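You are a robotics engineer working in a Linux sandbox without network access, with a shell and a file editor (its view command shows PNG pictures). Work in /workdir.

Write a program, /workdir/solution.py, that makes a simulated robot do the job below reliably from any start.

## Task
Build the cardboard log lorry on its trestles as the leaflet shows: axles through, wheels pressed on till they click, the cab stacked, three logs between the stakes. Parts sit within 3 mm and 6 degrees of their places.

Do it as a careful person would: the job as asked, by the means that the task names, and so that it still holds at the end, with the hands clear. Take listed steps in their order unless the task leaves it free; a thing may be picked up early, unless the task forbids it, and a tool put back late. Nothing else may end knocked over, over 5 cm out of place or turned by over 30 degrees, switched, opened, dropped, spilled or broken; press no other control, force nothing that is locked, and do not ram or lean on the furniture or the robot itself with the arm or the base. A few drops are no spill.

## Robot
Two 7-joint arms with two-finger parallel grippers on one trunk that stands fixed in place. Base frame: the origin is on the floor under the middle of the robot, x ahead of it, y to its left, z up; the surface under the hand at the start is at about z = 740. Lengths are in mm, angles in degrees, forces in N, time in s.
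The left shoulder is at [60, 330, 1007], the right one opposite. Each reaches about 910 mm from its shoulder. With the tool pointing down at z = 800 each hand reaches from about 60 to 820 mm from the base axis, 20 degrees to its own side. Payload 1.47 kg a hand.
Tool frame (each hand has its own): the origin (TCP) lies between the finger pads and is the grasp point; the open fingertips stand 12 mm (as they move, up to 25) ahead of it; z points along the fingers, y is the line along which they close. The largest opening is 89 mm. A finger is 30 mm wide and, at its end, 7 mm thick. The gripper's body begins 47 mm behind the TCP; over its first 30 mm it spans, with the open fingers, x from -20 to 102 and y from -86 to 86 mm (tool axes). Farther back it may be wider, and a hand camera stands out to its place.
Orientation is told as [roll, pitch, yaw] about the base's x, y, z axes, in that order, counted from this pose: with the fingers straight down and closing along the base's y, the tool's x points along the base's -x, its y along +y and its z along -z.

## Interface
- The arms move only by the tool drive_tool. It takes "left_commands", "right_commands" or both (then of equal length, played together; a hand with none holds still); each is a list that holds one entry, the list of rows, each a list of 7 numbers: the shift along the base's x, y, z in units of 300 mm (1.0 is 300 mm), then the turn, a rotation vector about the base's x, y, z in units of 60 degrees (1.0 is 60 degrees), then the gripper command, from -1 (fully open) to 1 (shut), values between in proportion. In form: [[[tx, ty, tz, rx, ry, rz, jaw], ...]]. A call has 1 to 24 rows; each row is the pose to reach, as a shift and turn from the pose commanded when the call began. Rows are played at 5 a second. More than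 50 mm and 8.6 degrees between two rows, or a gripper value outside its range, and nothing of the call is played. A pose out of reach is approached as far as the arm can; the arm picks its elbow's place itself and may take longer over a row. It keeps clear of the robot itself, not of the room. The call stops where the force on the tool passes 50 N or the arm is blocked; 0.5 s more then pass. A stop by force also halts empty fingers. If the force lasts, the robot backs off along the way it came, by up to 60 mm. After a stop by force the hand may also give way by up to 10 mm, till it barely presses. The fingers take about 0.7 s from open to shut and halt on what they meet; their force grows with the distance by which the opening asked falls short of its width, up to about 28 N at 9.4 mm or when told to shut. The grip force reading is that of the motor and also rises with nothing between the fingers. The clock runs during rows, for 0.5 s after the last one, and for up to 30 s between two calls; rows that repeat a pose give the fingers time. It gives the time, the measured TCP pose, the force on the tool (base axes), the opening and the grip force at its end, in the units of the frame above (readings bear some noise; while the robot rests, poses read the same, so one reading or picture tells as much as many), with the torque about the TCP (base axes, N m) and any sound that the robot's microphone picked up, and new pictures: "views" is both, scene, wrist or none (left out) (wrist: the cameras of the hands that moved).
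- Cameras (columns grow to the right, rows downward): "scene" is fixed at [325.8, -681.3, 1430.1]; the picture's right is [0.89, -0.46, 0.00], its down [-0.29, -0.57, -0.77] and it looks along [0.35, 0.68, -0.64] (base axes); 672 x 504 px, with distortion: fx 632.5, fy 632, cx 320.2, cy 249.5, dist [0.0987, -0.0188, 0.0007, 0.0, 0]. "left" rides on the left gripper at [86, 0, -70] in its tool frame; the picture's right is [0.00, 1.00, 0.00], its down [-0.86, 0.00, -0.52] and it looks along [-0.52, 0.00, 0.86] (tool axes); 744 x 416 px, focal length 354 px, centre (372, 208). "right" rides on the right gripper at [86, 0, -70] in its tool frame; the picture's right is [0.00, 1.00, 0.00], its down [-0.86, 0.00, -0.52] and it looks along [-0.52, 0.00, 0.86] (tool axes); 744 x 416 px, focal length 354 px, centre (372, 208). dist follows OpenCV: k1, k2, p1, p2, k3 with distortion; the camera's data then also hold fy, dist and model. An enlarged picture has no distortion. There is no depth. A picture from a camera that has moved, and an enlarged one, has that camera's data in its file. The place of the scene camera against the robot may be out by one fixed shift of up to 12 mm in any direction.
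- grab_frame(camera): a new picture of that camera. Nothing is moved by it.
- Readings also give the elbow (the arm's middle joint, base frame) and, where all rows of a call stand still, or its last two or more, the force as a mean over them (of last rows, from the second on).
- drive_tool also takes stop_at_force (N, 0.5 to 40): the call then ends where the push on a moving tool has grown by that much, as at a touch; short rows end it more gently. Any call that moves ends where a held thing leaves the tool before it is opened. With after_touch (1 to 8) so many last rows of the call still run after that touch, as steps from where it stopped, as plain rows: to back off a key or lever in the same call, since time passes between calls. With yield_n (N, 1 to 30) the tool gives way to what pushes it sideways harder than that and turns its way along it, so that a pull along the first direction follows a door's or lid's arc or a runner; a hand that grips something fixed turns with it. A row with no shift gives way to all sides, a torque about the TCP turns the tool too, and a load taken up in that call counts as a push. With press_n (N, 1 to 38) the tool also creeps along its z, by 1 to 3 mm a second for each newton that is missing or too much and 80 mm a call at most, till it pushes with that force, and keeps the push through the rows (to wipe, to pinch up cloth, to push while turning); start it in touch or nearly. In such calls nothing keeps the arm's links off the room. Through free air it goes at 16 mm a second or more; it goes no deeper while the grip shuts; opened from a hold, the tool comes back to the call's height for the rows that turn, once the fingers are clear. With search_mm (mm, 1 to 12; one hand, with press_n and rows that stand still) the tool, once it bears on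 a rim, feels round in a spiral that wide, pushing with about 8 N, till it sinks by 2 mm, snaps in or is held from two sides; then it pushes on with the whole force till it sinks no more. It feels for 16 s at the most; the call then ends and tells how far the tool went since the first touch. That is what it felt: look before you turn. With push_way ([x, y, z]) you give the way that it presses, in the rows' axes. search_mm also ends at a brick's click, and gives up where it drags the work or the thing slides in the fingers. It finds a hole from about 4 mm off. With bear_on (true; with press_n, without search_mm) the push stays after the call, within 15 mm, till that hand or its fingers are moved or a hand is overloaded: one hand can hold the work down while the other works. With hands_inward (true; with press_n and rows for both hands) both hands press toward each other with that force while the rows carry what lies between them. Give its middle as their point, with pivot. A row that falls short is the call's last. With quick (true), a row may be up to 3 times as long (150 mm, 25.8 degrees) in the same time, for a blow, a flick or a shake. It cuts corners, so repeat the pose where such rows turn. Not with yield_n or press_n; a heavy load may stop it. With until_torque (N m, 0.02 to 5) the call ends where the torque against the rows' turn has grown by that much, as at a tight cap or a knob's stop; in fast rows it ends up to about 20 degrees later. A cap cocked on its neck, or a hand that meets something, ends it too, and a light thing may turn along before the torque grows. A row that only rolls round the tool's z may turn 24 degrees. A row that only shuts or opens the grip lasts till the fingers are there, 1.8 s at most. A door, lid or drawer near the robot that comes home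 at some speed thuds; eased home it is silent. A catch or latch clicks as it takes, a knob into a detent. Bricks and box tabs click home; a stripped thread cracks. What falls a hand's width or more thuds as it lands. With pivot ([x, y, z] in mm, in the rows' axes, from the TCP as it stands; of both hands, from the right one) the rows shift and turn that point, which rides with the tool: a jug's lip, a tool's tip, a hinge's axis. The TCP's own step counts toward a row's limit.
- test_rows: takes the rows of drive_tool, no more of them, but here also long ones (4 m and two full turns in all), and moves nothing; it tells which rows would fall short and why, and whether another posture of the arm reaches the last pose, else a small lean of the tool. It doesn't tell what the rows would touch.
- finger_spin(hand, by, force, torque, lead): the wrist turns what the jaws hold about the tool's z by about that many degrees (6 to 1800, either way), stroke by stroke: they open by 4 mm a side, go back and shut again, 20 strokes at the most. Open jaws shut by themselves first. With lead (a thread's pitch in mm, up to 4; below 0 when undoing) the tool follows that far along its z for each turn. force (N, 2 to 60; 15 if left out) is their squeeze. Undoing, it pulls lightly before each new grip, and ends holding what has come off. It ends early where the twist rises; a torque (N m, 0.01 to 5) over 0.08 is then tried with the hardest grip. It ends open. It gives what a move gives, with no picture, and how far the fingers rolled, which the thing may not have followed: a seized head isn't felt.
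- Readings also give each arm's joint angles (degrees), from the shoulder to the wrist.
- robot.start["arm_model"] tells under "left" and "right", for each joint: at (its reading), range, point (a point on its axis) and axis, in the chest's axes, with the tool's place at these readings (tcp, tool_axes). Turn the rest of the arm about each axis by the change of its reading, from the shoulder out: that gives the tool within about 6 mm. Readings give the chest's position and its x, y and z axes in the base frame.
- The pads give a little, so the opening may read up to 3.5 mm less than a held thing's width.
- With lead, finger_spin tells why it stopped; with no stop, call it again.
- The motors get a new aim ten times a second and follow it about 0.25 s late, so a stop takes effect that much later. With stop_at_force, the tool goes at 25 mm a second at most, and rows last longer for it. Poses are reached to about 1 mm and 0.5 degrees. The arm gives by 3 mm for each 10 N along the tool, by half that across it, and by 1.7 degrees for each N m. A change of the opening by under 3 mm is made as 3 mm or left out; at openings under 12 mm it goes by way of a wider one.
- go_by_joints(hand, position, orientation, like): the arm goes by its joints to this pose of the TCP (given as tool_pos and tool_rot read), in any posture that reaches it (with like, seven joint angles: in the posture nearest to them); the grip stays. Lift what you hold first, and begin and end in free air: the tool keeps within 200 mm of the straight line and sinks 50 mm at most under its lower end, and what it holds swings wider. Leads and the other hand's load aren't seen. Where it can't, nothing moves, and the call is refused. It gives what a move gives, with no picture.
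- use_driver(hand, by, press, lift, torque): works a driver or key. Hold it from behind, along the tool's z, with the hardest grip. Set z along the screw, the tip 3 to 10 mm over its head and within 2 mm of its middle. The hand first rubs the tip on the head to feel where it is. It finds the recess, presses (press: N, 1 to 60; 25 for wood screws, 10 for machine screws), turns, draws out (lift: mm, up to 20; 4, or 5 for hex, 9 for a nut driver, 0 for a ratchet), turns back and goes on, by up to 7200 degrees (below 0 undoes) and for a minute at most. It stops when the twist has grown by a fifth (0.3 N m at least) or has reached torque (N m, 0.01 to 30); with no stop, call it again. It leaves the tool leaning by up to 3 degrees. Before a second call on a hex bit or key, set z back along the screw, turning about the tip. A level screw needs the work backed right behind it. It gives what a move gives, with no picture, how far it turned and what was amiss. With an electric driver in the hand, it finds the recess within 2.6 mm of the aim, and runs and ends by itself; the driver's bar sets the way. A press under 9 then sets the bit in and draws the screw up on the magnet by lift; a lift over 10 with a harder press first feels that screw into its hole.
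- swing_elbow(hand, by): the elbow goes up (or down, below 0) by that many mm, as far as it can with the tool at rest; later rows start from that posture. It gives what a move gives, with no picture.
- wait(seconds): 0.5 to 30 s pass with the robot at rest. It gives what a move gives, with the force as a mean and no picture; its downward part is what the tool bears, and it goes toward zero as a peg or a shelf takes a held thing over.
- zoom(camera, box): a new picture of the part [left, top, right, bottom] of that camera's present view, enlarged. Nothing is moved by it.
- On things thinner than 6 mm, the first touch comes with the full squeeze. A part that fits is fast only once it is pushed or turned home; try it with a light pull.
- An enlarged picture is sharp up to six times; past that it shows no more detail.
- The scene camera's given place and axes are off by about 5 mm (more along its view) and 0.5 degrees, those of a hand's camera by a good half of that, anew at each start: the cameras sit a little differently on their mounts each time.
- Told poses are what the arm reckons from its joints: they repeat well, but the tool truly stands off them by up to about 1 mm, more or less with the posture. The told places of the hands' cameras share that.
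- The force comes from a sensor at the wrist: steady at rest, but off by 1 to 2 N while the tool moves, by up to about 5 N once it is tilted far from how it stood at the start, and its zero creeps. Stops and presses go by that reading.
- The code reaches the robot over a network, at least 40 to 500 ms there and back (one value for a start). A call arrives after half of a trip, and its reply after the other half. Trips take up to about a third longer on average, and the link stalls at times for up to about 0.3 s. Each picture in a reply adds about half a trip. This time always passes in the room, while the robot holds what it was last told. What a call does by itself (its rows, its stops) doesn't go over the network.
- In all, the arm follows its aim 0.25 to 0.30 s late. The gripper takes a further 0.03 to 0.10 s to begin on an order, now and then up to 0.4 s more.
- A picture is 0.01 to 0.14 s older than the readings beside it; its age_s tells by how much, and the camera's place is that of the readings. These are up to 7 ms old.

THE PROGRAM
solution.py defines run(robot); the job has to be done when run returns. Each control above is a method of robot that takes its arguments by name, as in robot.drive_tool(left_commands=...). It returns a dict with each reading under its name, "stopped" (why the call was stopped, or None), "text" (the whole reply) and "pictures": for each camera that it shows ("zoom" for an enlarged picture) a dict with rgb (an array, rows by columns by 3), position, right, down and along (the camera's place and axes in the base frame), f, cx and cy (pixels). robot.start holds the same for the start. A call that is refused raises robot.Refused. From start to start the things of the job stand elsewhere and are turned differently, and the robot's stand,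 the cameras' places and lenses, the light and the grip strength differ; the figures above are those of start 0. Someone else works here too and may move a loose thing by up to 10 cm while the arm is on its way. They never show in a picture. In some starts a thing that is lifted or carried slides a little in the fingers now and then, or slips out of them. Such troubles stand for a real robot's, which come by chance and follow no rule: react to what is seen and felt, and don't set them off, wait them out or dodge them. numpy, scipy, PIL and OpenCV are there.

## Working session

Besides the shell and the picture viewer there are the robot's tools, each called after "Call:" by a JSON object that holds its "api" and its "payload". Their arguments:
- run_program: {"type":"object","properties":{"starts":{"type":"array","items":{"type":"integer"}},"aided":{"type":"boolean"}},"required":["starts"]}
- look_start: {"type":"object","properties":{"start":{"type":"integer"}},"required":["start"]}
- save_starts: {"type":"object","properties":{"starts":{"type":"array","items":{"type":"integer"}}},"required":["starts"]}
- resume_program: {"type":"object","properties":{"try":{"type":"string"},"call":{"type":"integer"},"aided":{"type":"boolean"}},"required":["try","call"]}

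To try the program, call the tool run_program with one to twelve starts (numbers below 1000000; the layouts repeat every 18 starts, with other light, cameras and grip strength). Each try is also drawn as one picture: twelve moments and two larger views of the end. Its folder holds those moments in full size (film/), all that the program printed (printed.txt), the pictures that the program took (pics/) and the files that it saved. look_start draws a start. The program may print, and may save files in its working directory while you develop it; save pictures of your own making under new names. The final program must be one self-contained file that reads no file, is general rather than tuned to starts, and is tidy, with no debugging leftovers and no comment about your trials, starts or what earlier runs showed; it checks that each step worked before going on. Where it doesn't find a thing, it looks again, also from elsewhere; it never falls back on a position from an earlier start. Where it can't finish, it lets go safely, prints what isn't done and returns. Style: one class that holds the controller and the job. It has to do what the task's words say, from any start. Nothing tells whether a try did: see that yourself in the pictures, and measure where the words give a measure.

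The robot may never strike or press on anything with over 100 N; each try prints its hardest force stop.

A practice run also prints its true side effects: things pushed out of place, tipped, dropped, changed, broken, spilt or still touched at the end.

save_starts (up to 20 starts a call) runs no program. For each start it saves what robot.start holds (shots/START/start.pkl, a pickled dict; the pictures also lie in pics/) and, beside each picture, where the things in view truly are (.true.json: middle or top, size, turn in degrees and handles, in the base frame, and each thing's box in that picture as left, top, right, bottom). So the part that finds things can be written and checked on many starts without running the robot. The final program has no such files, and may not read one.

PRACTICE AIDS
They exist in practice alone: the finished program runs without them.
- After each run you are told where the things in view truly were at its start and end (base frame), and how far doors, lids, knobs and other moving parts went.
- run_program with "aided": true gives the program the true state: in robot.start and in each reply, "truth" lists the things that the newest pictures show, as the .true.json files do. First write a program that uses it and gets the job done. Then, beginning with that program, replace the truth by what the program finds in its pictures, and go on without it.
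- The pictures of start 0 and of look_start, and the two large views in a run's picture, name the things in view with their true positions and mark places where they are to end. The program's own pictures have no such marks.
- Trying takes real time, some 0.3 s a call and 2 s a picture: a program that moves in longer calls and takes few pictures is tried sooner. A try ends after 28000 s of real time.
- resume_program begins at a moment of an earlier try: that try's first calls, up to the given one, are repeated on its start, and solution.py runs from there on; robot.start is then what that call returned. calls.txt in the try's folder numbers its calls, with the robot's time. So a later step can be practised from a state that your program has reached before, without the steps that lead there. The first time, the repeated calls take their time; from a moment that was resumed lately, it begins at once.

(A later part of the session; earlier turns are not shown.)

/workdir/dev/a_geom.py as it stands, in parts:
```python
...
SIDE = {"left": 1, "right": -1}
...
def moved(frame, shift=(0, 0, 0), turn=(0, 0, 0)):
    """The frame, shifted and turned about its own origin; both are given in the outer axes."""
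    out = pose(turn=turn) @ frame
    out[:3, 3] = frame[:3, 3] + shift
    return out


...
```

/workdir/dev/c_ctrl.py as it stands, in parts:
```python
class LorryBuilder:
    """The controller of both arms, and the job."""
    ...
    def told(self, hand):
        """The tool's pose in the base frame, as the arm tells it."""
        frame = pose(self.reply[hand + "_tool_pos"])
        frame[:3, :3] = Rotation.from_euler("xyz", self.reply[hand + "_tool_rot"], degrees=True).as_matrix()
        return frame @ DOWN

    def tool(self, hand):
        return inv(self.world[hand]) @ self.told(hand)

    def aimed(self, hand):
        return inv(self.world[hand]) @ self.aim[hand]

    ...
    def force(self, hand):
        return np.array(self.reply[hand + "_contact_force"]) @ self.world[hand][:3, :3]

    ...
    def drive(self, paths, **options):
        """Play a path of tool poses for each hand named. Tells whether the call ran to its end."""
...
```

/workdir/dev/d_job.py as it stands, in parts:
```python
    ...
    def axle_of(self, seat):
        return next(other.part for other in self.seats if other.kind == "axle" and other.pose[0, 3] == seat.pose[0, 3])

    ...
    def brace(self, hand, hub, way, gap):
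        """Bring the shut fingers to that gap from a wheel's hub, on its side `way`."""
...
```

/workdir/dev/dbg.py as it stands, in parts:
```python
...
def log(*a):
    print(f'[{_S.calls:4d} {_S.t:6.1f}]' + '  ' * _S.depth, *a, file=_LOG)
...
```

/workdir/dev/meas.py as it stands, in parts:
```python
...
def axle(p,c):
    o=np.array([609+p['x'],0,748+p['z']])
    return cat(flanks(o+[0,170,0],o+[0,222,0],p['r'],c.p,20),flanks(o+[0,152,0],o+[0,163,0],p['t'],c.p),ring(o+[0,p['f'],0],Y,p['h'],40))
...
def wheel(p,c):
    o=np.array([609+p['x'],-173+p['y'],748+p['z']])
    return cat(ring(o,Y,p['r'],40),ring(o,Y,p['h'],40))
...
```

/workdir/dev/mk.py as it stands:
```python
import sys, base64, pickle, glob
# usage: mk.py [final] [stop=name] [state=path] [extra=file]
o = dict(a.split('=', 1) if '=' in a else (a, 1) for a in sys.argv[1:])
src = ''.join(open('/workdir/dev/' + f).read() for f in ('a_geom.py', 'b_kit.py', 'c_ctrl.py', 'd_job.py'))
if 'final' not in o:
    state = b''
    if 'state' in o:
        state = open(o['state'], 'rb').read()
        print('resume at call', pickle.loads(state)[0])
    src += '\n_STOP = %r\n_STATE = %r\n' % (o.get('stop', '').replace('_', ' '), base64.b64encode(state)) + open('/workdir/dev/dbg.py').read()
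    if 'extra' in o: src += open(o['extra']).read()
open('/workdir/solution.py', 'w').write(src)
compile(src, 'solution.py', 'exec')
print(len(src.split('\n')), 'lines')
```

View /workdir/runs/010_start5/film.png

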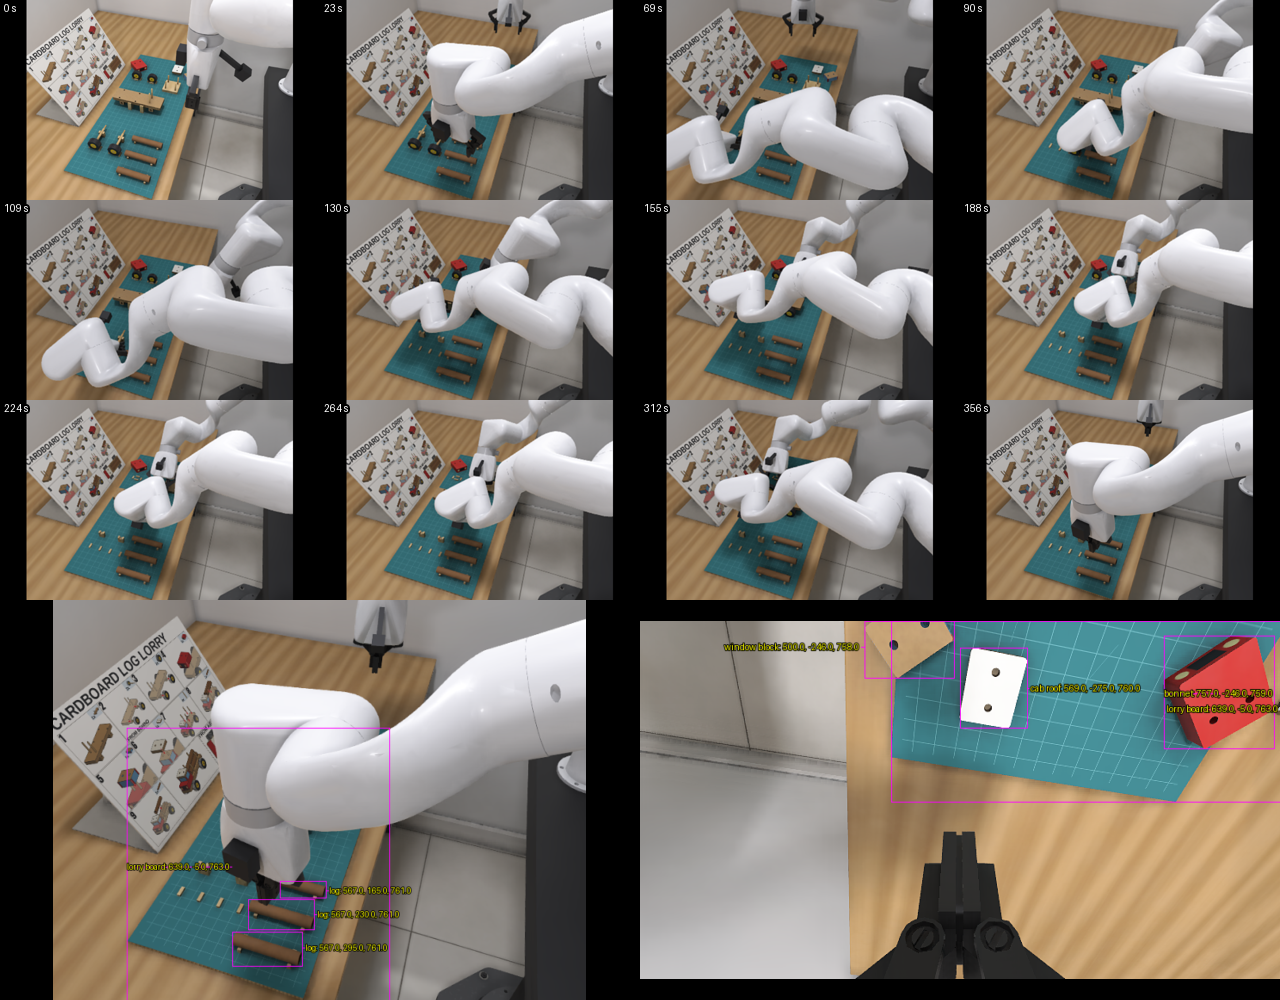

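```bash
cd /workdir/runs/010_start5; cut -c1-250 log.txt | sed -n '231,400p' | grep -v "release_pose\|= brace\|= plan" | sed 's/ j7 [-0-9]* el [0-9]*//' | awk 'NR<75 || NR>95' | cut -c1-190
```

```text
[ 129  242.0]     >R2 [-37.61 -64.97  37.98] y-90 l44 err [-0.31 -0.3  -0.05] F [ 0.6 -0.2 -0.4] w 43.2 g 24.9 8.0  
[ 129  242.0]   = slide_in True cpu 0.0
[ 129  242.0]   let_go right fitted
[ 130  243.4]     >R1 [-37.61 -64.97  37.98] y-90 l44 err [-0.31 -0.3  -0.05] F [ 0.4  0.1 -0.2] w 46.2 g 0.1   
[ 131  244.8]   >R4 [-37.62 -91.76  52.49] y-90 l44 err [-0.32 -1.09  0.51] F [ 0.1 -0.  -0.4] w 46.2 g 0.1   
[ 131  244.8] = insert True cpu 1.2
[ 131  244.8] press_wheel right front wheel
[ 131  244.8]   brace left [-37.9  39.3  22.9] [0. 1. 0.] 0.30
[ 132  245.6]     >L1 [-38.69  73.91  33.07] y90 l36 err [ 0.49 -0.13 -0.08] F [ 1.4 -1.3  0. ] w 0.0 g 20.3 4.0  
[ 132  245.6]   brace right [-37.5 -45.9  23.7] [-0. -1. -0.] 1
[ 133  247.1]     >R4 [-37.31 -95.56  70.59] y-90 l35 err [-0.04 -0.42  0.01] F [ 0.5  0.2 -0. ] w 0.0 g 20.2   
[ 134  249.3]     >R8 [-37.42 -91.57  34.89] y-90 l35 err [-0.14 -0.43 -0.65] F [ 0.5 -0.3 -0.1] w 0.0 g 19.9 4.0  
[ 135  250.7]     >R4 [-37.12 -81.77  35.68] y-90 l35 err [ 0.07 -0.06 -0.42] F [ 0.3 -0.2 -0.1] w 0.0 g 20.4 4.0  
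[ 136  251.7]   >L2 [-37.89  73.61  33.87] y90 l36 err [1.28 0.78 1.13] F [ 1.8 -1.  -0.2] w 0.0 g 20.1   
[ 136  251.7]   >R2 [-37.72 -81.17  35.38] y-90 l35 err [-0.52 -0.66 -0.28] F [ 0.5 -0.2 -0.3] w 0.0 g 20.0   
[ 137  252.8]   >L2 [-37.89  73.61  33.77] y90 l36 err [1.28 0.8  1.03] F [ 1.5 -1.   0.1] w 0.0 g 20.1   
[ 137  252.8]   >R2 [-38.02 -80.17  35.48] y-90 l35 err [-0.82 -0.28 -0.17] F [ 0.3 -0.4 -0.2] w 0.0 g 20.3   
[ 138  253.8]   >L2 [-37.89  73.61  33.77] y90 l36 err [1.28 0.82 1.04] F [ 1.7 -1.   0.1] w 0.0 g 20.4   
[ 138  253.8]   >R2 [-37.02 -79.87  35.48] y-90 l35 err [ 0.19 -1.   -0.15] F [ 0.3 -0.4  0.1] w 0.0 g 20.0   
[ 139  254.9]   >L2 [-37.89  73.61  33.77] y90 l36 err [1.28 0.82 1.04] F [ 1.8 -1.   0.1] w 0.0 g 20.1   
[ 139  254.9]   >R2 [-37.32 -78.87  35.38] y-90 l35 err [-0.11 -0.3  -0.25] F [ 0.1 -0.2  0. ] w 0.0 g 19.7   
[ 140  255.9]   >L2 [-37.89  73.61  33.77] y90 l36 err [1.28 0.8  1.03] F [ 1.7 -0.9  0. ] w 0.0 g 20.0   
[ 140  255.9]   >R2 [-37.72 -77.77  35.68] y-90 l35 err [-0.51 -0.18  0.05] F [ 0.1 -0.1 -0. ] w 0.0 g 20.1   
[ 141  256.9]   >L2 [-37.89  73.61  33.77] y90 l36 err [1.28 0.8  1.03] F [ 1.5 -1.   0. ] w 0.0 g 20.2   
[ 141  256.9]   >R2 [-38.12 -76.77  35.48] y-90 l35 err [-0.9  -0.28 -0.14] F [ 0.1 -0.5 -0.2] w 0.0 g 19.6   
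[ 142  257.9]   >L2 [-37.89  73.61  33.77] y90 l36 err [1.28 0.83 1.04] F [ 1.5 -1.  -0.1] w 0.0 g 20.8   
[ 142  257.9]   >R2 [-37.02 -76.47  35.38] y-90 l35 err [ 0.2  -1.01 -0.22] F [ 0.2 -0.3 -0.4] w 0.0 g 20.8   
[ 143  258.9]   >L2 [-37.79  74.11  33.77] y90 l36 err [1.38 1.31 1.04] F [ 2.  -0.1 -0. ] w 0.0 g 19.2   
[ 143  258.9]   >R2 [-37.42 -75.77  35.38] y-90 l35 err [-0.2  -0.59 -0.22] F [ 0.4 -1.  -0.3] w 0.0 g 19.4   
[ 144  259.9]   >L2 [-37.79  74.11  33.47] y90 l36 err [1.38 1.47 0.79] F [1.5 1.2 0.6] w 0.0 g 18.6   
[ 144  259.9]   >R2 [-37.72 -75.47  35.48] y-90 l35 err [-0.49 -1.15 -0.06] F [-0.  -2.  -0.2] w 0.0 g 19.7   
[ 145  261.0]   >L2 [-38.19  73.81  33.07] y90 l36 err [0.98 1.39 0.47] F [2.   1.41 0.7 ] w 0.0 g 19.0   
[ 145  261.0]   >R2 [-37.52 -75.67  35.68] y-90 l35 err [-0.29 -1.88  0.23] F [ 0.1 -2.8  0.1] w 0.0 g 19.0   
[ 146  262.0]   >L2 [-38.29  73.81  33.07] y90 l36 err [0.88 1.49 0.5 ] F [1.9  1.51 0.99] w 0.0 g 19.1   
[ 146  262.0]   >R2 [-37.62 -75.67  35.68] y-90 l35 err [-0.39 -1.78  0.27] F [ 0.2 -2.6 -0.1] w 0.0 g 19.2   
[ 147  263.0]   >L2 [-38.29  73.81  33.07] y90 l36 err [0.88 1.48 0.5 ] F [2.   1.51 1.09] w 0.0 g 18.9   
[ 147  263.0]   >R2 [-37.62 -75.67  35.68] y-90 l35 err [-0.39 -1.77  0.26] F [ 0.3 -2.6  0.1] w 0.0 g 19.0   
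[ 148  264.0]   >L2 [-38.29  73.81  33.07] y90 l36 err [0.88 1.48 0.5 ] F [2.   1.51 0.89] w 0.0 g 19.3   
[ 148  264.0]   >R2 [-37.62 -75.67  35.68] y-90 l35 err [-0.39 -1.77  0.26] F [ 0.1 -2.7 -0.2] w 0.0 g 19.0   
[ 149  265.1]   >L2 [-38.29  73.81  33.07] y90 l36 err [0.88 1.49 0.5 ] F [2.   1.51 1.09] w 0.0 g 19.0   
[ 149  265.1]   >R2 [-37.62 -75.67  35.68] y-90 l35 err [-0.39 -1.78  0.26] F [-0.  -2.7  0.1] w 0.0 g 19.4   
[ 150  266.1]   >L2 [-38.29  73.71  33.07] y90 l36 err [0.88 1.39 0.5 ] F [2.   1.61 1.09] w 0.0 g 19.2   
[ 150  266.1]   >R2 [-37.62 -75.67  35.68] y-90 l35 err [-0.39 -1.78  0.26] F [ 0.3 -2.8 -0.3] w 0.0 g 19.2   
[ 151  267.1]   >L2 [-38.29  73.71  33.07] y90 l36 err [0.88 1.41 0.51] F [2.1  1.41 0.8 ] w 0.0 g 19.3   
[ 151  267.1]   >R2 [-37.62 -75.67  35.68] y-90 l35 err [-0.39 -1.8   0.27] F [ 0.1 -2.6 -0.1] w 0.0 g 18.4   
[ 152  268.1]   >L2 [-38.29  73.71  33.07] y90 l36 err [0.88 1.37 0.5 ] F [1.9  1.61 0.89] w 0.0 g 19.1   
[ 152  268.1]   >R2 [-37.62 -75.67  35.68] y-90 l35 err [-0.39 -1.76  0.26] F [ 0.1 -2.5  0.1] w 0.0 g 19.3   
[ 153  269.2]   >L2 [-38.29  73.71  33.07] y90 l36 err [0.88 1.38 0.5 ] F [1.9  1.41 0.9 ] w 0.0 g 18.8   
[ 153  269.2]   >R2 [-37.62 -75.67  35.68] y-90 l35 err [-0.39 -1.77  0.26] F [-0.1 -2.7  0. ] w 0.0 g 18.6   
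[ 154  270.2]   >L2 [-38.29  73.71  33.07] y90 l36 err [0.88 1.38 0.5 ] F [2.   1.31 0.9 ] w 0.0 g 19.2   
[ 154  270.2]   >R2 [-37.62 -75.67  35.68] y-90 l35 err [-0.39 -1.77  0.26] F [-0.1 -3.   0.1] w 0.0 g 18.7   
[ 155  271.2]   >L2 [-38.29  73.71  33.07] y90 l36 err [0.88 1.4  0.51] F [1.7  1.41 1.  ] w 0.0 g 19.0   
[ 155  271.2]   >R2 [-37.62 -75.67  35.68] y-90 l35 err [-0.39 -1.79  0.27] F [ 0.1 -2.4 -0.1] w 0.0 g 19.2   
[ 156  272.2]   >L2 [-38.29  73.71  33.07] y90 l36 err [0.88 1.35 0.49] F [1.7  1.51 1.1 ] w 0.0 g 19.2   
[ 156  272.2]   >R2 [-37.62 -75.67  35.68] y-90 l35 err [-0.39 -1.74  0.25] F [ 0.5 -2.3 -0.2] w 0.0 g 19.3   
[ 157  273.2]   >L2 [-38.29  73.71  33.07] y90 l36 err [0.88 1.35 0.49] F [2.   1.41 0.9 ] w 0.0 g 19.0   
[ 157  273.2]   >R2 [-37.62 -75.67  35.68] y-90 l35 err [-0.39 -1.74  0.25] F [ 0.1 -2.7  0.1] w 0.0 g 19.0   
[ 158  274.2]   >L2 [-38.29  73.71  32.97] y90 l36 err [0.88 1.38 0.4 ] F [1.7  1.41 0.9 ] w 0.0 g 19.4   
[ 158  274.2]   >R2 [-37.62 -75.67  35.68] y-90 l35 err [-0.39 -1.77  0.26] F [ 0.3 -2.8 -0.3] w 0.0 g 19.4   
[ 159  275.3]   >L2 [-38.29  73.71  32.97] y90 l36 err [0.88 1.39 0.4 ] F [1.6  1.61 0.99] w 0.0 g 18.1   
[ 159  275.3]   >R2 [-37.62 -75.67  35.68] y-90 l35 err [-0.39 -1.78  0.26] F [-0.  -2.7 -0.4] w 0.0 g 19.2   
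[ 160  276.9]   >L5 [-38.92  94.47  56.72] y90 l36 err [ 0.35  0.44 -0.24] F [ 1.5 -1.1 -0.3] w 0.0 g 20.2   
[ 160  276.9]   >R5 [-37.51 -96.16  60.19] y-90 l35 err [-0.38 -0.56 -0.05] F [-0.1 -0.2  0. ] w 0.0 g 20.3   
[ 160  276.9] = press_wheel False cpu 0.1
[ 160  276.9] check right front wheel
[ 161  276.9]   fit#22 chassis at [24.58  0.16 -0.15] d [0.14 0.64 0.  ] r [-0.05  0.03  0.3 ] q 1.00 n 119
[ 162  276.9]   fit#23 wheel at [-36.79 -39.8   23.37] d [ 0.35 -0.2  -0.36] r [-0.46 -0.   -0.15] q 0.67 n 28
[ 162  276.9]   offset wheel [ 0.34 -0.2  -0.37] 0.54 mm 0.5 deg
[ 162  276.9] = check True cpu 0.2
[ 162  276.9] ==== INSTALL rear wheel
[ 162  276.9] plan right wheel[  19.7 -280.8   22.5] [ 87.1 -47.2  22. ] [ 0.01 -1.   -0.  ]
[ 162  276.9] pick wheel[  19.7 -280.8   22.5] plan(right 3.7 w43 room 9.7 pick y-90 l45 put y-89 l46)
[ 163  279.8]   >R8 [  19.1  -300.17   77.81] y-90 l45 err [-0.67 -0.94 -0.35] F [ 0.2  0.4 -0.1] w 66.6 g 0.1   
[ 165  279.8]   fit#24 wheel at [  19.64 -280.88   22.44] d [-0.06 -0.1  -0.07] r [ 0.02  0.   -0.09] q 0.64 n 27
[ 181  310.3]     >L4 [85.43 74.2  35.9 ] y91 l34 err [0.77 0.22 0.74] F [ 1.7  -1.   -0.39] w 0.0 g 19.2 4.0  
[ 181  310.3]   slide_in right [ 86.4 -64.5  35.7] [ 0.01 -1.   -0.  ] 10.80
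[ 182  311.4]     >R2 [ 86.26 -81.74  35.69] y-89 l45 err [-0.3  -0.58  0.64] F [-0.1 -0.2  0.7] w 43.2 g 24.6 4.0  
[ 183  312.2]     >R1 [ 86.56 -79.74  35.49] y-89 l45 err [-0.2  -1.01  0.47] F [ 0.3 -0.1  0.1] w 43.2 g 24.4 4.0  
[ 184  313.0]     >R1 [ 86.56 -76.14  35.59] y-89 l45 err [-0.08 -0.35  0.4 ] F [ 0.3 -0.1  0. ] w 43.2 g 24.9 4.0  
[ 185  314.4]     >R4 [ 86.27 -72.84  35.49] y-89 l45 err [-0.23 -1.89  0.23] F [ 0.1 -2.2  0. ] w 43.2 g 25.0 4.0  
[ 186  315.4]     >R2 [ 87.17 -70.14  35.69] y-89 l45 err [ 0.71 -5.99  0.43] F [-0.3 -6.5  1. ] w 43.2 g 25.4 8.0  
[ 186  315.4]   = slide_in True cpu 0.0
[ 186  315.4]   let_go right fitted
[ 187  316.9]     >R1 [ 86.67 -64.94  35.79] y-89 l45 err [ 0.21 -0.79  0.53] F [0.  0.3 0.1] w 45.6 g 0.1   
[ 188  318.4]   >R4 [ 86.85 -91.03  49.1 ] y-89 l45 err [ 0.25 -0.88 -0.16] F [ 0.5  0.4 -0.2] w 45.6 g 0.1   
[ 188  318.4] = insert True cpu 1.1
[ 188  318.4] press_wheel right rear wheel
[ 188  318.4]   brace left [86.1 39.4 23.2] [0. 1. 0.] 0.30
[ 189  319.2]     >L1 [85.63 74.8  35.6 ] y91 l34 err [0.86 0.73 0.89] F [ 1.7  -1.1   0.01] w 0.0 g 19.0 4.0  
[ 189  319.2]   brace right [ 86.8 -45.8  22.2] [-0. -1. -0.] 1
[ 190  320.6]     >R4 [ 87.44 -95.82  68.3 ] y-89 l36 err [ 0.2  -0.6   0.37] F [ 0.1 -0.2  0. ] w 0.0 g 20.3   
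[ 191  322.8]     >R8 [ 87.15 -91.94  32.7 ] y-89 l36 err [-0.05 -0.72 -0.28] F [-0.1 -0.2  0.1] w 0.0 g 20.2 4.0  
[ 192  324.3]     >R4 [ 87.26 -81.64  33.49] y-89 l36 err [ 0.07 -0.13  0.11] F [-0.1  0.   0.2] w 0.0 g 20.4 4.0  
[ 193  325.3]   >L2 [84.93 73.8  34.5 ] y91 l34 err [0.15 0.92 0.23] F [ 1.7  -1.    0.01] w 0.0 g 18.9   
[ 193  325.3]   >R2 [ 86.66 -81.04  33.39] y-89 l36 err [-0.51 -0.73  0.42] F [-0.6 -0.1 -0.3] w 0.0 g 20.3   
[ 194  326.3]   >L2 [85.13 73.9  34.7 ] y91 l34 err [0.35 1.02 0.43] F [ 1.7  -1.2  -0.19] w 0.0 g 19.4   
[ 194  326.3]   >R2 [ 86.76 -81.14  33.39] y-89 l36 err [-0.41 -1.44  0.41] F [-0.2 -0.4 -0.4] w 0.0 g 20.6   
[ 195  327.3]   >L2 [85.13 73.9  34.7 ] y91 l34 err [0.35 1.03 0.43] F [ 1.7  -1.2  -0.19] w 0.0 g 18.6   
[ 195  327.3]   >R2 [ 86.76 -81.14  33.39] y-89 l36 err [-0.41 -1.34  0.41] F [-0.5  0.  -0. ] w 0.0 g 20.1   
[ 196  328.3]   >L2 [85.13 73.9  34.7 ] y91 l34 err [0.35 0.99 0.42] F [ 1.8  -1.2  -0.19] w 0.0 g 19.7   
[ 196  328.3]   >R2 [ 86.76 -81.14  33.39] y-89 l36 err [-0.41 -1.3   0.4 ] F [-0.6  0.  -0. ] w 0.0 g 20.4   
[ 197  329.4]   >L2 [85.13 73.9  34.7 ] y91 l34 err [0.35 0.99 0.42] F [ 1.6  -1.3  -0.09] w 0.0 g 19.0   
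[ 197  329.4]   >R2 [ 86.76 -81.14  33.39] y-89 l36 err [-0.41 -1.3   0.4 ] F [-0.3 -0.1  0.3] w 0.0 g 20.7   
[ 198  330.4]   >L2 [85.13 73.9  34.7 ] y91 l34 err [0.35 0.99 0.42] F [ 1.6  -1.3  -0.19] w 0.0 g 19.2   
[ 198  330.4]   >R2 [ 86.76 -81.14  33.39] y-89 l36 err [-0.41 -1.3   0.4 ] F [-0.1  0.1 -0. ] w 0.0 g 20.6   
[ 199  331.4]   >L2 [85.13 73.9  34.7 ] y91 l34 err [0.35 0.97 0.41] F [ 1.9  -1.2   0.01] w 0.0 g 19.0   
[ 199  331.4]   >R2 [ 86.76 -81.14  33.39] y-89 l36 err [-0.41 -1.28  0.39] F [-0.3 -0.2 -0.1] w 0.0 g 20.5   
[ 200  332.4]   >L2 [85.13 73.9  34.7 ] y91 l34 err [0.35 1.01 0.42] F [ 1.7  -1.1  -0.09] w 0.0 g 19.1   
[ 200  332.4]   >R2 [ 86.76 -81.14  33.39] y-89 l36 err [-0.41 -1.32  0.41] F [-0.2 -0.2 -0.2] w 0.0 g 20.5   
[ 201  333.4]   >L2 [85.13 73.9  34.7 ] y91 l34 err [0.35 1.02 0.43] F [ 1.7  -1.3  -0.09] w 0.0 g 19.0   
[ 201  333.4]   >R2 [ 86.76 -81.14  33.39] y-89 l36 err [-0.41 -1.33  0.41] F [-0.4  0.2 -0.4] w 0.0 g 20.2   
[ 202  334.5]   >L2 [85.13 73.9  34.7 ] y91 l34 err [0.35 0.96 0.41] F [ 1.8  -0.9  -0.29] w 0.0 g 18.9   
[ 202  334.5]   >R2 [ 86.76 -81.14  33.39] y-89 l36 err [-0.41 -1.27  0.39] F [-0.5 -0.1 -0.2] w 0.0 g 20.7   
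[ 203  335.7]   >L2 [85.13 73.9  34.7 ] y91 l34 err [0.35 1.03 0.43] F [ 1.9  -1.1  -0.49] w 0.0 g 19.2   
[ 203  335.7]   >R2 [ 86.76 -81.14  33.39] y-89 l36 err [-0.41 -1.34  0.41] F [-0.2  0.1 -0. ] w 0.0 g 20.5   
[ 204  336.7]   >L2 [85.13 73.9  34.7 ] y91 l34 err [0.35 0.99 0.42] F [ 1.8  -1.    0.01] w 0.0 g 18.9   
[ 204  336.7]   >R2 [ 86.76 -81.14  33.39] y-89 l36 err [-0.41 -1.3   0.4 ] F [-0.3 -0.1 -0. ] w 0.0 g 20.3   
[ 205  337.8]   >L2 [85.13 73.9  34.7 ] y91 l34 err [0.35 1.02 0.43] F [ 1.9  -1.1  -0.19] w 0.0 g 18.9   
[ 205  337.8]   >R2 [ 86.76 -81.14  33.39] y-89 l36 err [-0.41 -1.33  0.41] F [-0.4  0.2 -0.3] w 0.0 g 20.7   
[ 206  338.8]   >L2 [85.13 73.9  34.7 ] y91 l34 err [0.35 0.98 0.41] F [ 1.9  -1.1  -0.39] w 0.0 g 19.1   
[ 206  338.8]   >R2 [ 86.76 -81.14  33.39] y-89 l36 err [-0.41 -1.29  0.4 ] F [-0.5 -0.2 -0.2] w 0.0 g 20.5   
[ 207  339.8]   >L2 [85.13 73.9  34.7 ] y91 l34 err [0.35 1.02 0.43] F [ 1.7  -1.1  -0.09] w 0.0 g 19.3   
[ 207  339.8]   >R2 [ 86.76 -81.14  33.39] y-89 l36 err [-0.41 -1.33  0.41] F [-0.3  0.  -0.2] w 0.0 g 20.2   
[ 208  340.8]   >L2 [85.13 73.9  34.7 ] y91 l34 err [0.35 1.   0.42] F [ 1.7  -1.   -0.09] w 0.0 g 18.5   
[ 208  340.8]   >R2 [ 86.76 -81.14  33.39] y-89 l36 err [-0.41 -1.31  0.4 ] F [-0.3  0.  -0.2] w 0.0 g 20.1   
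[ 209  341.8]   >L2 [85.13 73.9  34.7 ] y91 l34 err [0.35 1.01 0.42] F [ 1.7  -1.2  -0.19] w 0.0 g 18.9   
[ 209  341.8]   >R2 [ 86.76 -81.14  33.39] y-89 l36 err [-0.41 -1.32  0.41] F [-0.2  0.  -0.2] w 0.0 g 20.4   
[ 210  343.0]   >L2 [85.13 73.9  34.7 ] y91 l34 err [0.35 0.99 0.42] F [ 1.7  -1.1  -0.09] w 0.0 g 19.5   
[ 210  343.0]   >R2 [ 86.76 -81.14  33.39] y-89 l36 err [-0.41 -1.3   0.4 ] F [-0.3 -0.1 -0.1] w 0.0 g 19.9   
[ 211  344.0]   >L2 [85.13 73.9  34.7 ] y91 l34 err [0.35 1.01 0.42] F [ 1.9  -1.2   0.01] w 0.0 g 18.9   
[ 211  344.0]   >R2 [ 86.76 -81.14  33.39] y-89 l36 err [-0.41 -1.32  0.41] F [-0.2 -0.1 -0. ] w 0.0 g 20.4   
[ 212  345.1]   >L2 [85.13 73.9  34.7 ] y91 l34 err [0.35 1.   0.42] F [ 1.8  -0.9  -0.09] w 0.0 g 19.0   
[ 212  345.1]   >R2 [ 86.76 -81.14  33.39] y-89 l36 err [-0.41 -1.31  0.4 ] F [-0.2  0.  -0.3] w 0.0 g 20.3   
[ 213  346.1]   >L2 [85.13 73.9  34.7 ] y91 l34 err [0.35 1.02 0.43] F [ 2.   -1.1   0.01] w 0.0 g 18.8   
[ 213  346.1]   >R2 [ 86.76 -81.14  33.39] y-89 l36 err [-0.41 -1.33  0.41] F [-0.4  0.  -0.1] w 0.0 g 20.1   
[ 214  347.1]   >L2 [85.13 73.9  34.7 ] y91 l34 err [0.35 1.   0.42] F [ 1.8  -1.2  -0.19] w 0.0 g 18.8   
[ 214  347.1]   >R2 [ 86.76 -81.14  33.39] y-89 l36 err [-0.41 -1.31  0.4 ] F [-0.3  0.  -0.4] w 0.0 g 20.0   
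[ 215  348.1]   >L2 [85.13 73.9  34.7 ] y91 l34 err [0.35 0.99 0.42] F [ 1.8  -1.1   0.01] w 0.0 g 19.3   
[ 215  348.1]   >R2 [ 86.76 -81.14  33.39] y-89 l36 err [-0.41 -1.3   0.4 ] F [-0.4 -0.1 -0.2] w 0.0 g 19.9   
```

```bash
cd /workdir/runs/010_start5; python - <<'EOF'
import cv2, numpy as np
ims=[cv2.imread(f) for f in ['f012_wheel.jpg','f015_wheel.jpg','f019_wheel.jpg','f025_wheel.jpg']]
cv2.imwrite('/tmp/m.jpg', cv2.resize(np.vstack(ims),None,fx=.8,fy=.8))
EOF
cut -c1-250 log.txt | sed -n '305,327p' | grep -v "release_pose\|= brace\|= plan" | sed 's/ j7 [-0-9]* el [0-9]*//' | cut -c1-170
```

```text
[ 162  276.9] pick wheel[  19.7 -280.8   22.5] plan(right 3.7 w43 room 9.7 pick y-90 l45 put y-89 l46)
[ 163  279.8]   >R8 [  19.1  -300.17   77.81] y-90 l45 err [-0.67 -0.94 -0.35] F [ 0.2  0.4 -0.1] w 66.6 g 0.1   
[ 165  279.8]   fit#24 wheel at [  19.64 -280.88   22.44] d [-0.06 -0.1  -0.07] r [ 0.02  0.   -0.09] q 0.64 n 27
[ 166  280.9]   >R1 [  20.35 -299.05   61.39] y-90 l45 err [ 0.01 -0.66  0.96] F [ 0.2 -0.1 -0.2] w 52.0 g 0.0   
[ 167  282.8]   >R6 [  19.75 -299.67   35.39] y-90 l45 err [ 0.09 -1.    0.28] F [-0.1 -0.1  0. ] w 52.0 g 0.0 4.0  
[ 168  284.0]   >R1 [  19.85 -299.57   35.49] y-90 l45 err [ 0.19 -0.9   0.38] F [ 0.2 -0.5  0.4] w 43.2 g 24.9   
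[ 169  285.4]   >R4 [  19.45 -299.46   52.79] y-90 l45 err [-0.21 -0.79 -0.32] F [0.2 0.1 0.1] w 43.2 g 25.0   
[ 169  285.4] = pick True cpu 0.3
[ 169  285.4] insert right rear wheel
[ 170  287.9]   >R8 [ 87.19 -86.76  74.46] y-89 l46 err [-0.28  0.19 -0.3 ] F [ 0.1 -0.  -0.2] w 43.2 g 25.2   
[ 171  290.3]   >R9 [ 87.7  -87.88  35.36] y-89 l46 err [ 0.22 -0.94  0.6 ] F [0.1 0.2 1.4] w 43.2 g 24.4 4.0  
[ 171  290.3]   vantage left wheel[ 87.3 -68.9  22.7] list2
[ 171  290.3]   = vantage [-19.5  41.4 182.7] cpu 0.1
[ 172  295.9]   >L24 [-22.88  53.96 154.62] y-96 l16 err [1.1  0.68 0.3 ] F [ 0.8 -0.5  0. ] w 88.7 g 0.0   
[ 173  298.0]   >L7 [-18.44  42.15 183.25] y-45 l12 err [1.08 0.75 0.53] F [ 0.6 -0.1 -0.2] w 88.7 g 0.0   
[ 173  298.0]   measure right True
[ 177  298.0]     fit#25 wheel at [ 87.62 -68.91  22.26] d [ 1.67  0.73 -1.37] r [-0.12 -3.43 -0.06] q 0.55 n 66
[ 177  298.0]     fit#26 chassis at [24.58  0.08 -0.13] d [-0.   -0.07  0.02] r [-0.11 -0.05 -0.01] q 0.95 n 377
[ 177  298.0]   = measure list2 cpu 0.5
[ 177  298.0]   fit#27 axle at [86.14 39.43 23.24] d [-0.11 -0.52 -0.04] r [-0.01 -0.   -0.08] q 0.59 n 43
[ 177  298.0]   brace left [86.1 39.4 23.2] [0. 1. 0.] 0.30
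```

View /tmp/m.jpg

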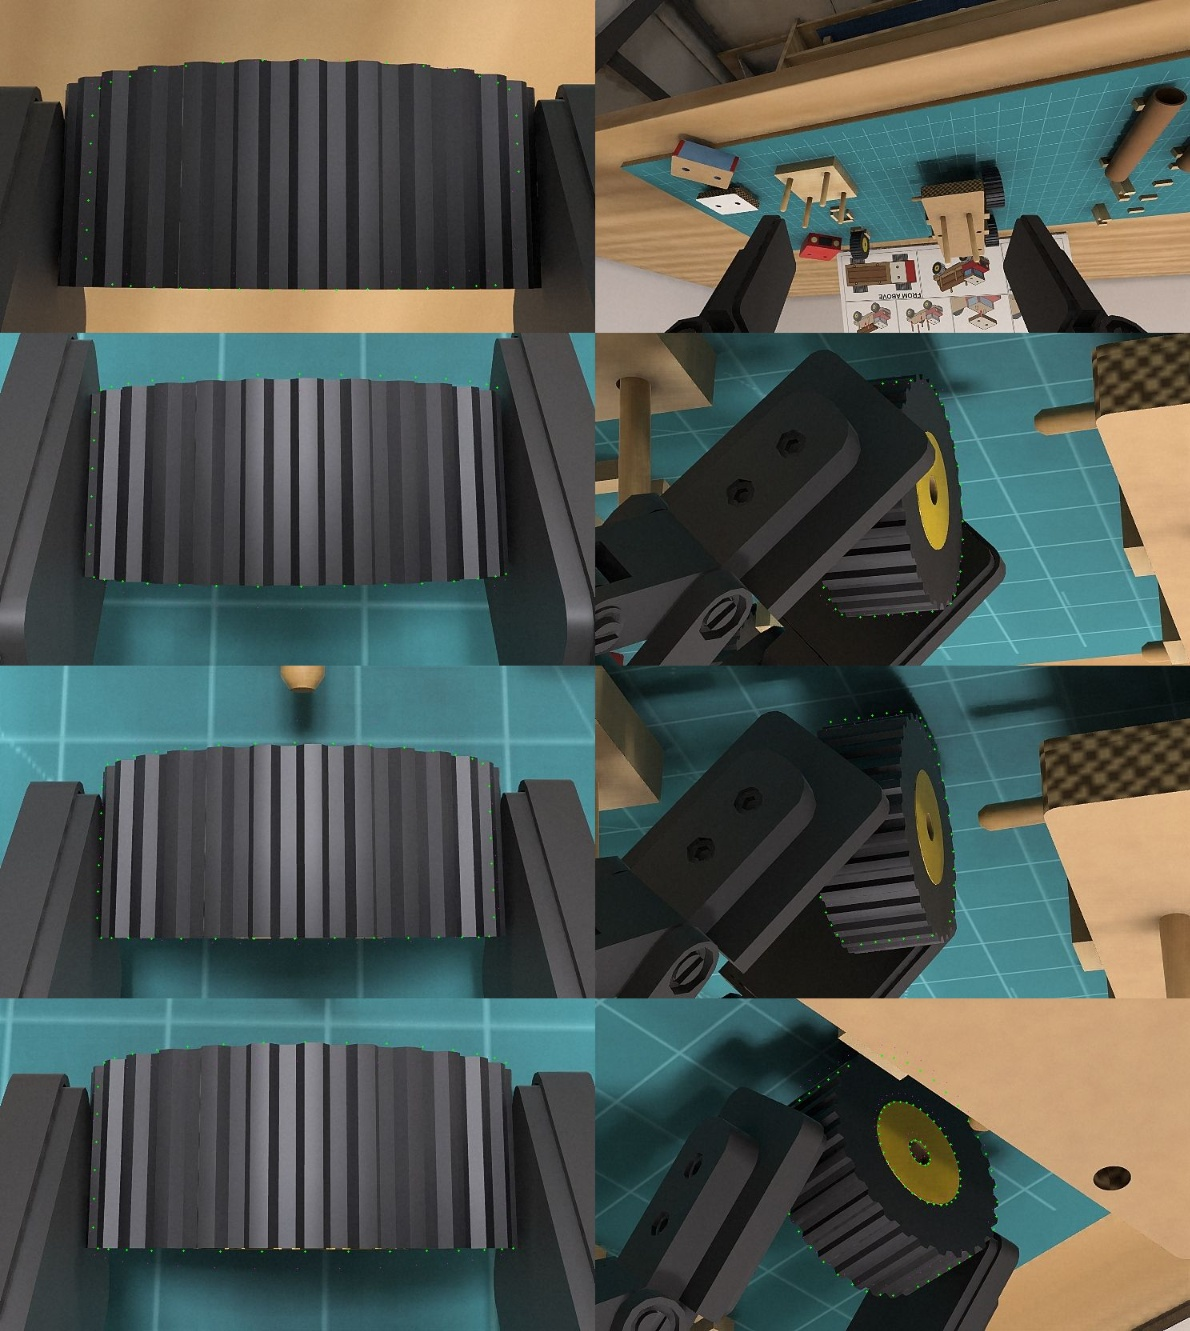

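```bash
cd /workdir/dev; cat > x1.py <<'EOF'
def _build(self):
    seat = self.seats[2]; axle, wheel = self.axle_of(seat), seat.part
    self.brace("left", axle.pose, Y, 0.3)
    self.brace("right", wheel.pose, -Y, 0.3)
    for f in (4, 8, 12, 16, 20, 25, 30, 36):
        mid = (self.told("left") - self.told("right"))[:3, 3] / 2
        self.drive({h: [self.aimed(h)] * 3 for h in SIDE}, press_n=f, hands_inward=True, pivot=[float(v) for v in mid])
        log(repr(self.reply["text"]) if f == 4 else '', [k for k in self.reply if not k.startswith(('left', 'right'))])
        for h in SIDE: self.aim[h] = self.told(h)
        if 'click' in self.reply['text']: break
    self.reply = self.robot.wait(seconds=1)
    for h in SIDE: log(h, self.tool(h)[:3, 3], self.force(h))
    self.drive({h: [moved(self.aimed(h), k * SIDE[h] * Y) for k in (2, 5, 10)] for h in SIDE})
LorryBuilder.build = _build
EOF
python mk.py state=../runs/010_start5/state_rear_wheel.pkl extra=x1.py
```

```text
resume at call 162
1535 lines
```

Call:
{"api": "resume_program", "payload": {"try": "010_start5", "call": 162}}

```text
start 5: the program ran to its end; ended at 300 s after 17 calls; force stops 0; side effects: lorry axle1 is still touched; lorry wheel1 is still touched; picture: runs/011_start5/film.png
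truly, at the start (base frame, mm): wheel axle middle [659.0, 197.0, 770.0], turned -92.0 degrees; wheel axle middle [734.0, 197.0, 770.0], turned -92.0 degrees; bonnet middle [757.0, -247.0, 759.0], turned -132.0 degrees; window block middle [500.0, -246.0, 758.0], turned 41.0 degrees; cab roof middle [569.0, -275.0, 760.0], turned -90.0 degrees; stake middle [587.0, -130.0, 773.0], turned -90.0 degrees; stake middle [587.0, -174.0, 773.0], turned -90.0 degrees; stake middle [543.0, -130.0, 773.0], turned -90.0 degrees; stake middle [543.0, -174.0, 773.0], turned -90.0 degrees; log middle [567.0, 295.0, 761.0], turned -90.0 degrees; log middle [567.0, 230.0, 761.0], turned -90.0 degrees; log middle [567.0, 165.0, 761.0], turned -90.0 degrees; wheel middle [659.0, -164.0, 770.0], turned 105.0 degrees; wheel middle [734.0, -164.0, 770.0], turned 105.0 degrees; lorry chassis middle [664.0, -5.0, 803.0], turned -90.0 degrees; lorry board middle [639.0, -5.0, 763.0], turned -90.0 degrees
truly, at the end (base frame, mm): wheel axle middle [727.0, -2.0, 774.0], turned -175.0 degrees; wheel axle middle [605.0, -6.0, 770.0], turned -180.0 degrees; bonnet middle [758.0, -247.0, 759.0], turned -132.0 degrees; window block middle [501.0, -246.0, 758.0], turned 41.0 degrees; cab roof middle [570.0, -275.0, 760.0], turned -90.0 degrees; stake middle [588.0, -128.0, 773.0], turned -91.0 degrees; stake middle [588.0, -174.0, 773.0], turned -90.0 degrees; stake middle [544.0, -130.0, 773.0], turned -90.0 degrees; stake middle [544.0, -174.0, 773.0], turned -90.0 degrees; log middle [568.0, 295.0, 761.0], turned -90.0 degrees; log middle [568.0, 230.0, 761.0], turned -90.0 degrees; log middle [568.0, 165.0, 761.0], turned -90.0 degrees; wheel middle [659.0, -286.0, 770.0], turned 0.0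 degrees; wheel middle [605.0, -45.0, 770.0], turned -1.0 degrees; lorry board middle [640.0, -5.0, 763.0], turned -90.0 degrees; lorry chassis middle [665.0, -5.0, 804.0], turned -90.0 degrees
```

```bash
cd /workdir/runs/; cd $(ls -d * | tail -1); pwd; cat log.txt | sed 's/ j7 [-0-9]* el [0-9]*//' | cut -c1-1200
```

```text
/workdir/runs/011_start5
[ 163  278.3] brace left [-37.9  39.6  22.9] [0. 1. 0.] 0.30
[ 164  279.1]   >L1 [-37.6   89.9   69.43] y91 l36 err [0.78 0.87 0.65] F [ 1.6 -0.9 -0.3] w 0.0 g 20.2   
[ 165  281.4]   >L8 [-38.01  86.21  34.34] y91 l35 err [0.33 1.18 0.52] F [ 1.6 -1.1  0. ] w 0.0 g 20.6 4.0  
[ 166  282.8]   >L4 [-37.59  74.31  34.27] y91 l35 err [0.98 0.16 0.86] F [ 1.6 -0.8  0. ] w 0.0 g 20.4 4.0  
[ 166  282.8] = brace True cpu 0.0
[ 166  282.8] brace right [-36.8 -39.8  23.4] [-0. -1. -0.] 0.30
[ 167  284.0]   >R3 [-36.59 -89.24  70.6 ] y-90 l34 err [-0.15 -0.35 -0.12] F [ 0.  -0.2 -0.2] w 0.0 g 19.9   
[ 168  286.2]   >R8 [-36.82 -85.69  35.31] y-90 l34 err [-0.36 -0.81 -0.34] F [ 0.3 -0.1 -0.1] w 0.0 g 20.0 4.0  
[ 169  287.7]   >R4 [-36.33 -74.99  35.62] y-90 l34 err [-0.16 -0.61 -0.19] F [ 0.2 -0.3  0.1] w 0.0 g 19.4 4.0  
[ 169  287.7] = brace True cpu 0.0
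[ 170  288.9] >L3 [-36.89  74.21  33.97] y91 l35 err [1.68 0.06 0.56] F [1.79 4.01 0.49] w 0.0 g 18.6   
[ 170  288.9] >R3 [-35.43 -74.99  35.82] y-90 l34 err [ 0.74 -0.61  0.01] F [ 0.31 -4.7   0.29] w 0.0 g 19.3   
[ 170  288.9] "t: 288.9\nleft_tool_pos: [602.2, 69.7, 782.1]\nleft_tool_rot: [-0.2, 35.1, 90.6]\nleft_contact_force: [1.8, 4.0, 0.5]\nleft_mean force: [1.52, 2.45, 0.37]\nleft_ft_torque: [0.17, 0.21, -0.14]\nleft_grip_width: 0.0\nleft_grasp_force: 18.6\nleft_joint angles: [26.1, 36.3, -10.8, 103.7, 60.9, 46.4, -117.6]\nleft_elbow: [256.9, 244.1, 1213.0]\nright_tool_pos: [603.6, -79.8, 783.5]\nright_tool_rot: [-0.1, 33.6, -90.0]\nright_contact_force: [0.3, -4.7, 0.3]\nright_mean force: [0.21, -3.27, 0.26]\nright_ft_torque: [-0.02, 0.03, 0.03]\nright_grip_width: 0.0\nright_grasp_force: 19.3\nright_joint angles: [38.5, 39.0, -27.1, 102.5, 67.4, 54.0, -120.1]\nright_elbow: [248.0, -211.0, 1205.0]\nleft joints allow a turn about the tool's z of: [60.0, -290.0]\nright joints allow a turn about the tool's z of: [290.0, -60.0]\nchest position: [0.1, -0.1, 1006.9]\nchest axes: [[1.0, 0.0, 0.0], [0.0, 1.0, 0.0], [0.0, 0.0, 1.0]]" ['stopped', 'text', 't', 'chest position', 'chest axes', 'pictures']
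[ 171  290.1] >L3 [-36.49  74.21  33.77] y91 l35 err [ 0.4  0.  -0.2] F [-0.11  6.9   1.08] w 0.0 g 18.7   
[ 171  290.1] >R3 [-35.43 -74.89  35.72] y-90 l34 err [-0.   0.1 -0.1] F [-0.59 -7.7   1.59] w 0.0 g 19.0   
[ 171  290.1]  ['stopped', 'text', 't', 'chest position', 'chest axes', 'pictures']
[ 172  291.3] >L3 [-36.39  74.01  33.67] y91 l35 err [ 0.1 -0.2 -0.1] F [-1.02 11.    2.07] w 0.0 g 18.7   
[ 172  291.3] >R3 [-35.03 -74.79  35.82] y-90 l33 err [0.4 0.1 0.1] F [ -3.08 -12.51   3.59] w 0.0 g 18.8   
[ 172  291.3]  ['stopped', 'text', 't', 'chest position', 'chest axes', 'pictures']
[ 173  292.5] >L3 [-36.09  73.91  33.77] y91 l35 err [ 0.3 -0.1  0.1] F [-2.83 14.7   3.06] w 0.0 g 18.5   
[ 173  292.5] >R3 [-34.93 -74.79  35.82] y-90 l33 err [ 0.1  0.  -0. ] F [ -4.08 -16.31   3.58] w 0.0 g 18.9   
[ 173  292.5]  ['stopped', 'text', 't', 'chest position', 'chest axes', 'pictures']
[ 174  293.8] >L3 [-35.79  73.61  33.87] y91 l35 err [ 0.3 -0.3  0.1] F [-5.24 19.1   4.05] w 0.0 g 19.4   heard: snap
[ 174  293.8] >R3 [-34.83 -73.89  35.92] y-90 l33 err [0.1 0.9 0.1] F [ -5.57 -19.31   3.78] w 0.0 g 18.6   heard: snap
[ 174  293.8]  ['stopped', 'text', 't', 'chest position', 'chest axes', 'heard', 'pictures']
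[ 175  295.0] >L3 [-34.69  73.02  33.77] y91 l34 err [ 1.1 -0.6 -0.1] F [-4.15 23.5   3.34] w 0.0 g 19.1   
[ 175  295.0] >R3 [-33.43 -73.89  35.62] y-91 l33 err [ 1.4  0.  -0.3] F [ -5.76 -24.31   5.28] w 0.0 g 19.0   
[ 175  295.0]  ['stopped', 'text', 't', 'chest position', 'chest axes', 'pictures']
[ 176  296.2] >L3 [-33.79  72.52  33.77] y92 l34 err [ 0.9 -0.5  0. ] F [-5.36 28.    3.93] w 0.0 g 18.8   
[ 176  296.2] >R3 [-32.63 -73.89  35.62] y-91 l32 err [ 0.8  0.  -0. ] F [ -6.66 -29.71   5.17] w 0.0 g 19.3   
[ 176  296.2]  ['stopped', 'text', 't', 'chest position', 'chest axes', 'pictures']
[ 177  297.4] >L3 [-33.29  72.62  33.57] y92 l34 err [ 0.5  0.1 -0.2] F [-7.97 34.7   5.61] w 0.0 g 19.2   
[ 177  297.4] >R3 [-32.23 -73.79  35.72] y-91 l32 err [0.4 0.1 0.1] F [ -8.85 -35.22   7.16] w 0.0 g 18.8   
[ 177  297.4]  ['stopped', 'text', 't', 'chest position', 'chest axes', 'pictures']
[ 178  298.9] left [-33.19  72.52  33.47] [-7.77 34.5   5.31]
[ 178  298.9] right [-31.93 -73.99  35.62] [-11.64 -38.33  12.66]
[ 179  300.2] >L3 [-33.69  72.72  33.27] y91 l34 err [-0.4 -9.9 -0.3] F [-3.65 23.1   2.44] w 0.0 g 19.3   
[ 179  300.2] >R3 [-32.63 -74.29  35.52] y-91 l33 err [-0.4  9.5 -0.2] F [ -2.37 -23.81   2.97] w 0.0 g 19.2   
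[ 179  300.2] END cpu 0
[ 179  300.2] front axle [-37.9   39.6   22.88]
[ 179  300.2] rear axle [86.27 39.99 23.28]
[ 179  300.2] front wheel [-36.79 -39.8   23.37]
[ 179  300.2] chassis [24.58  0.16 -0.15] [0.02 0.02 0.31] world [638.96  -4.5  747.95] [639.16  -4.9  747.62]
```

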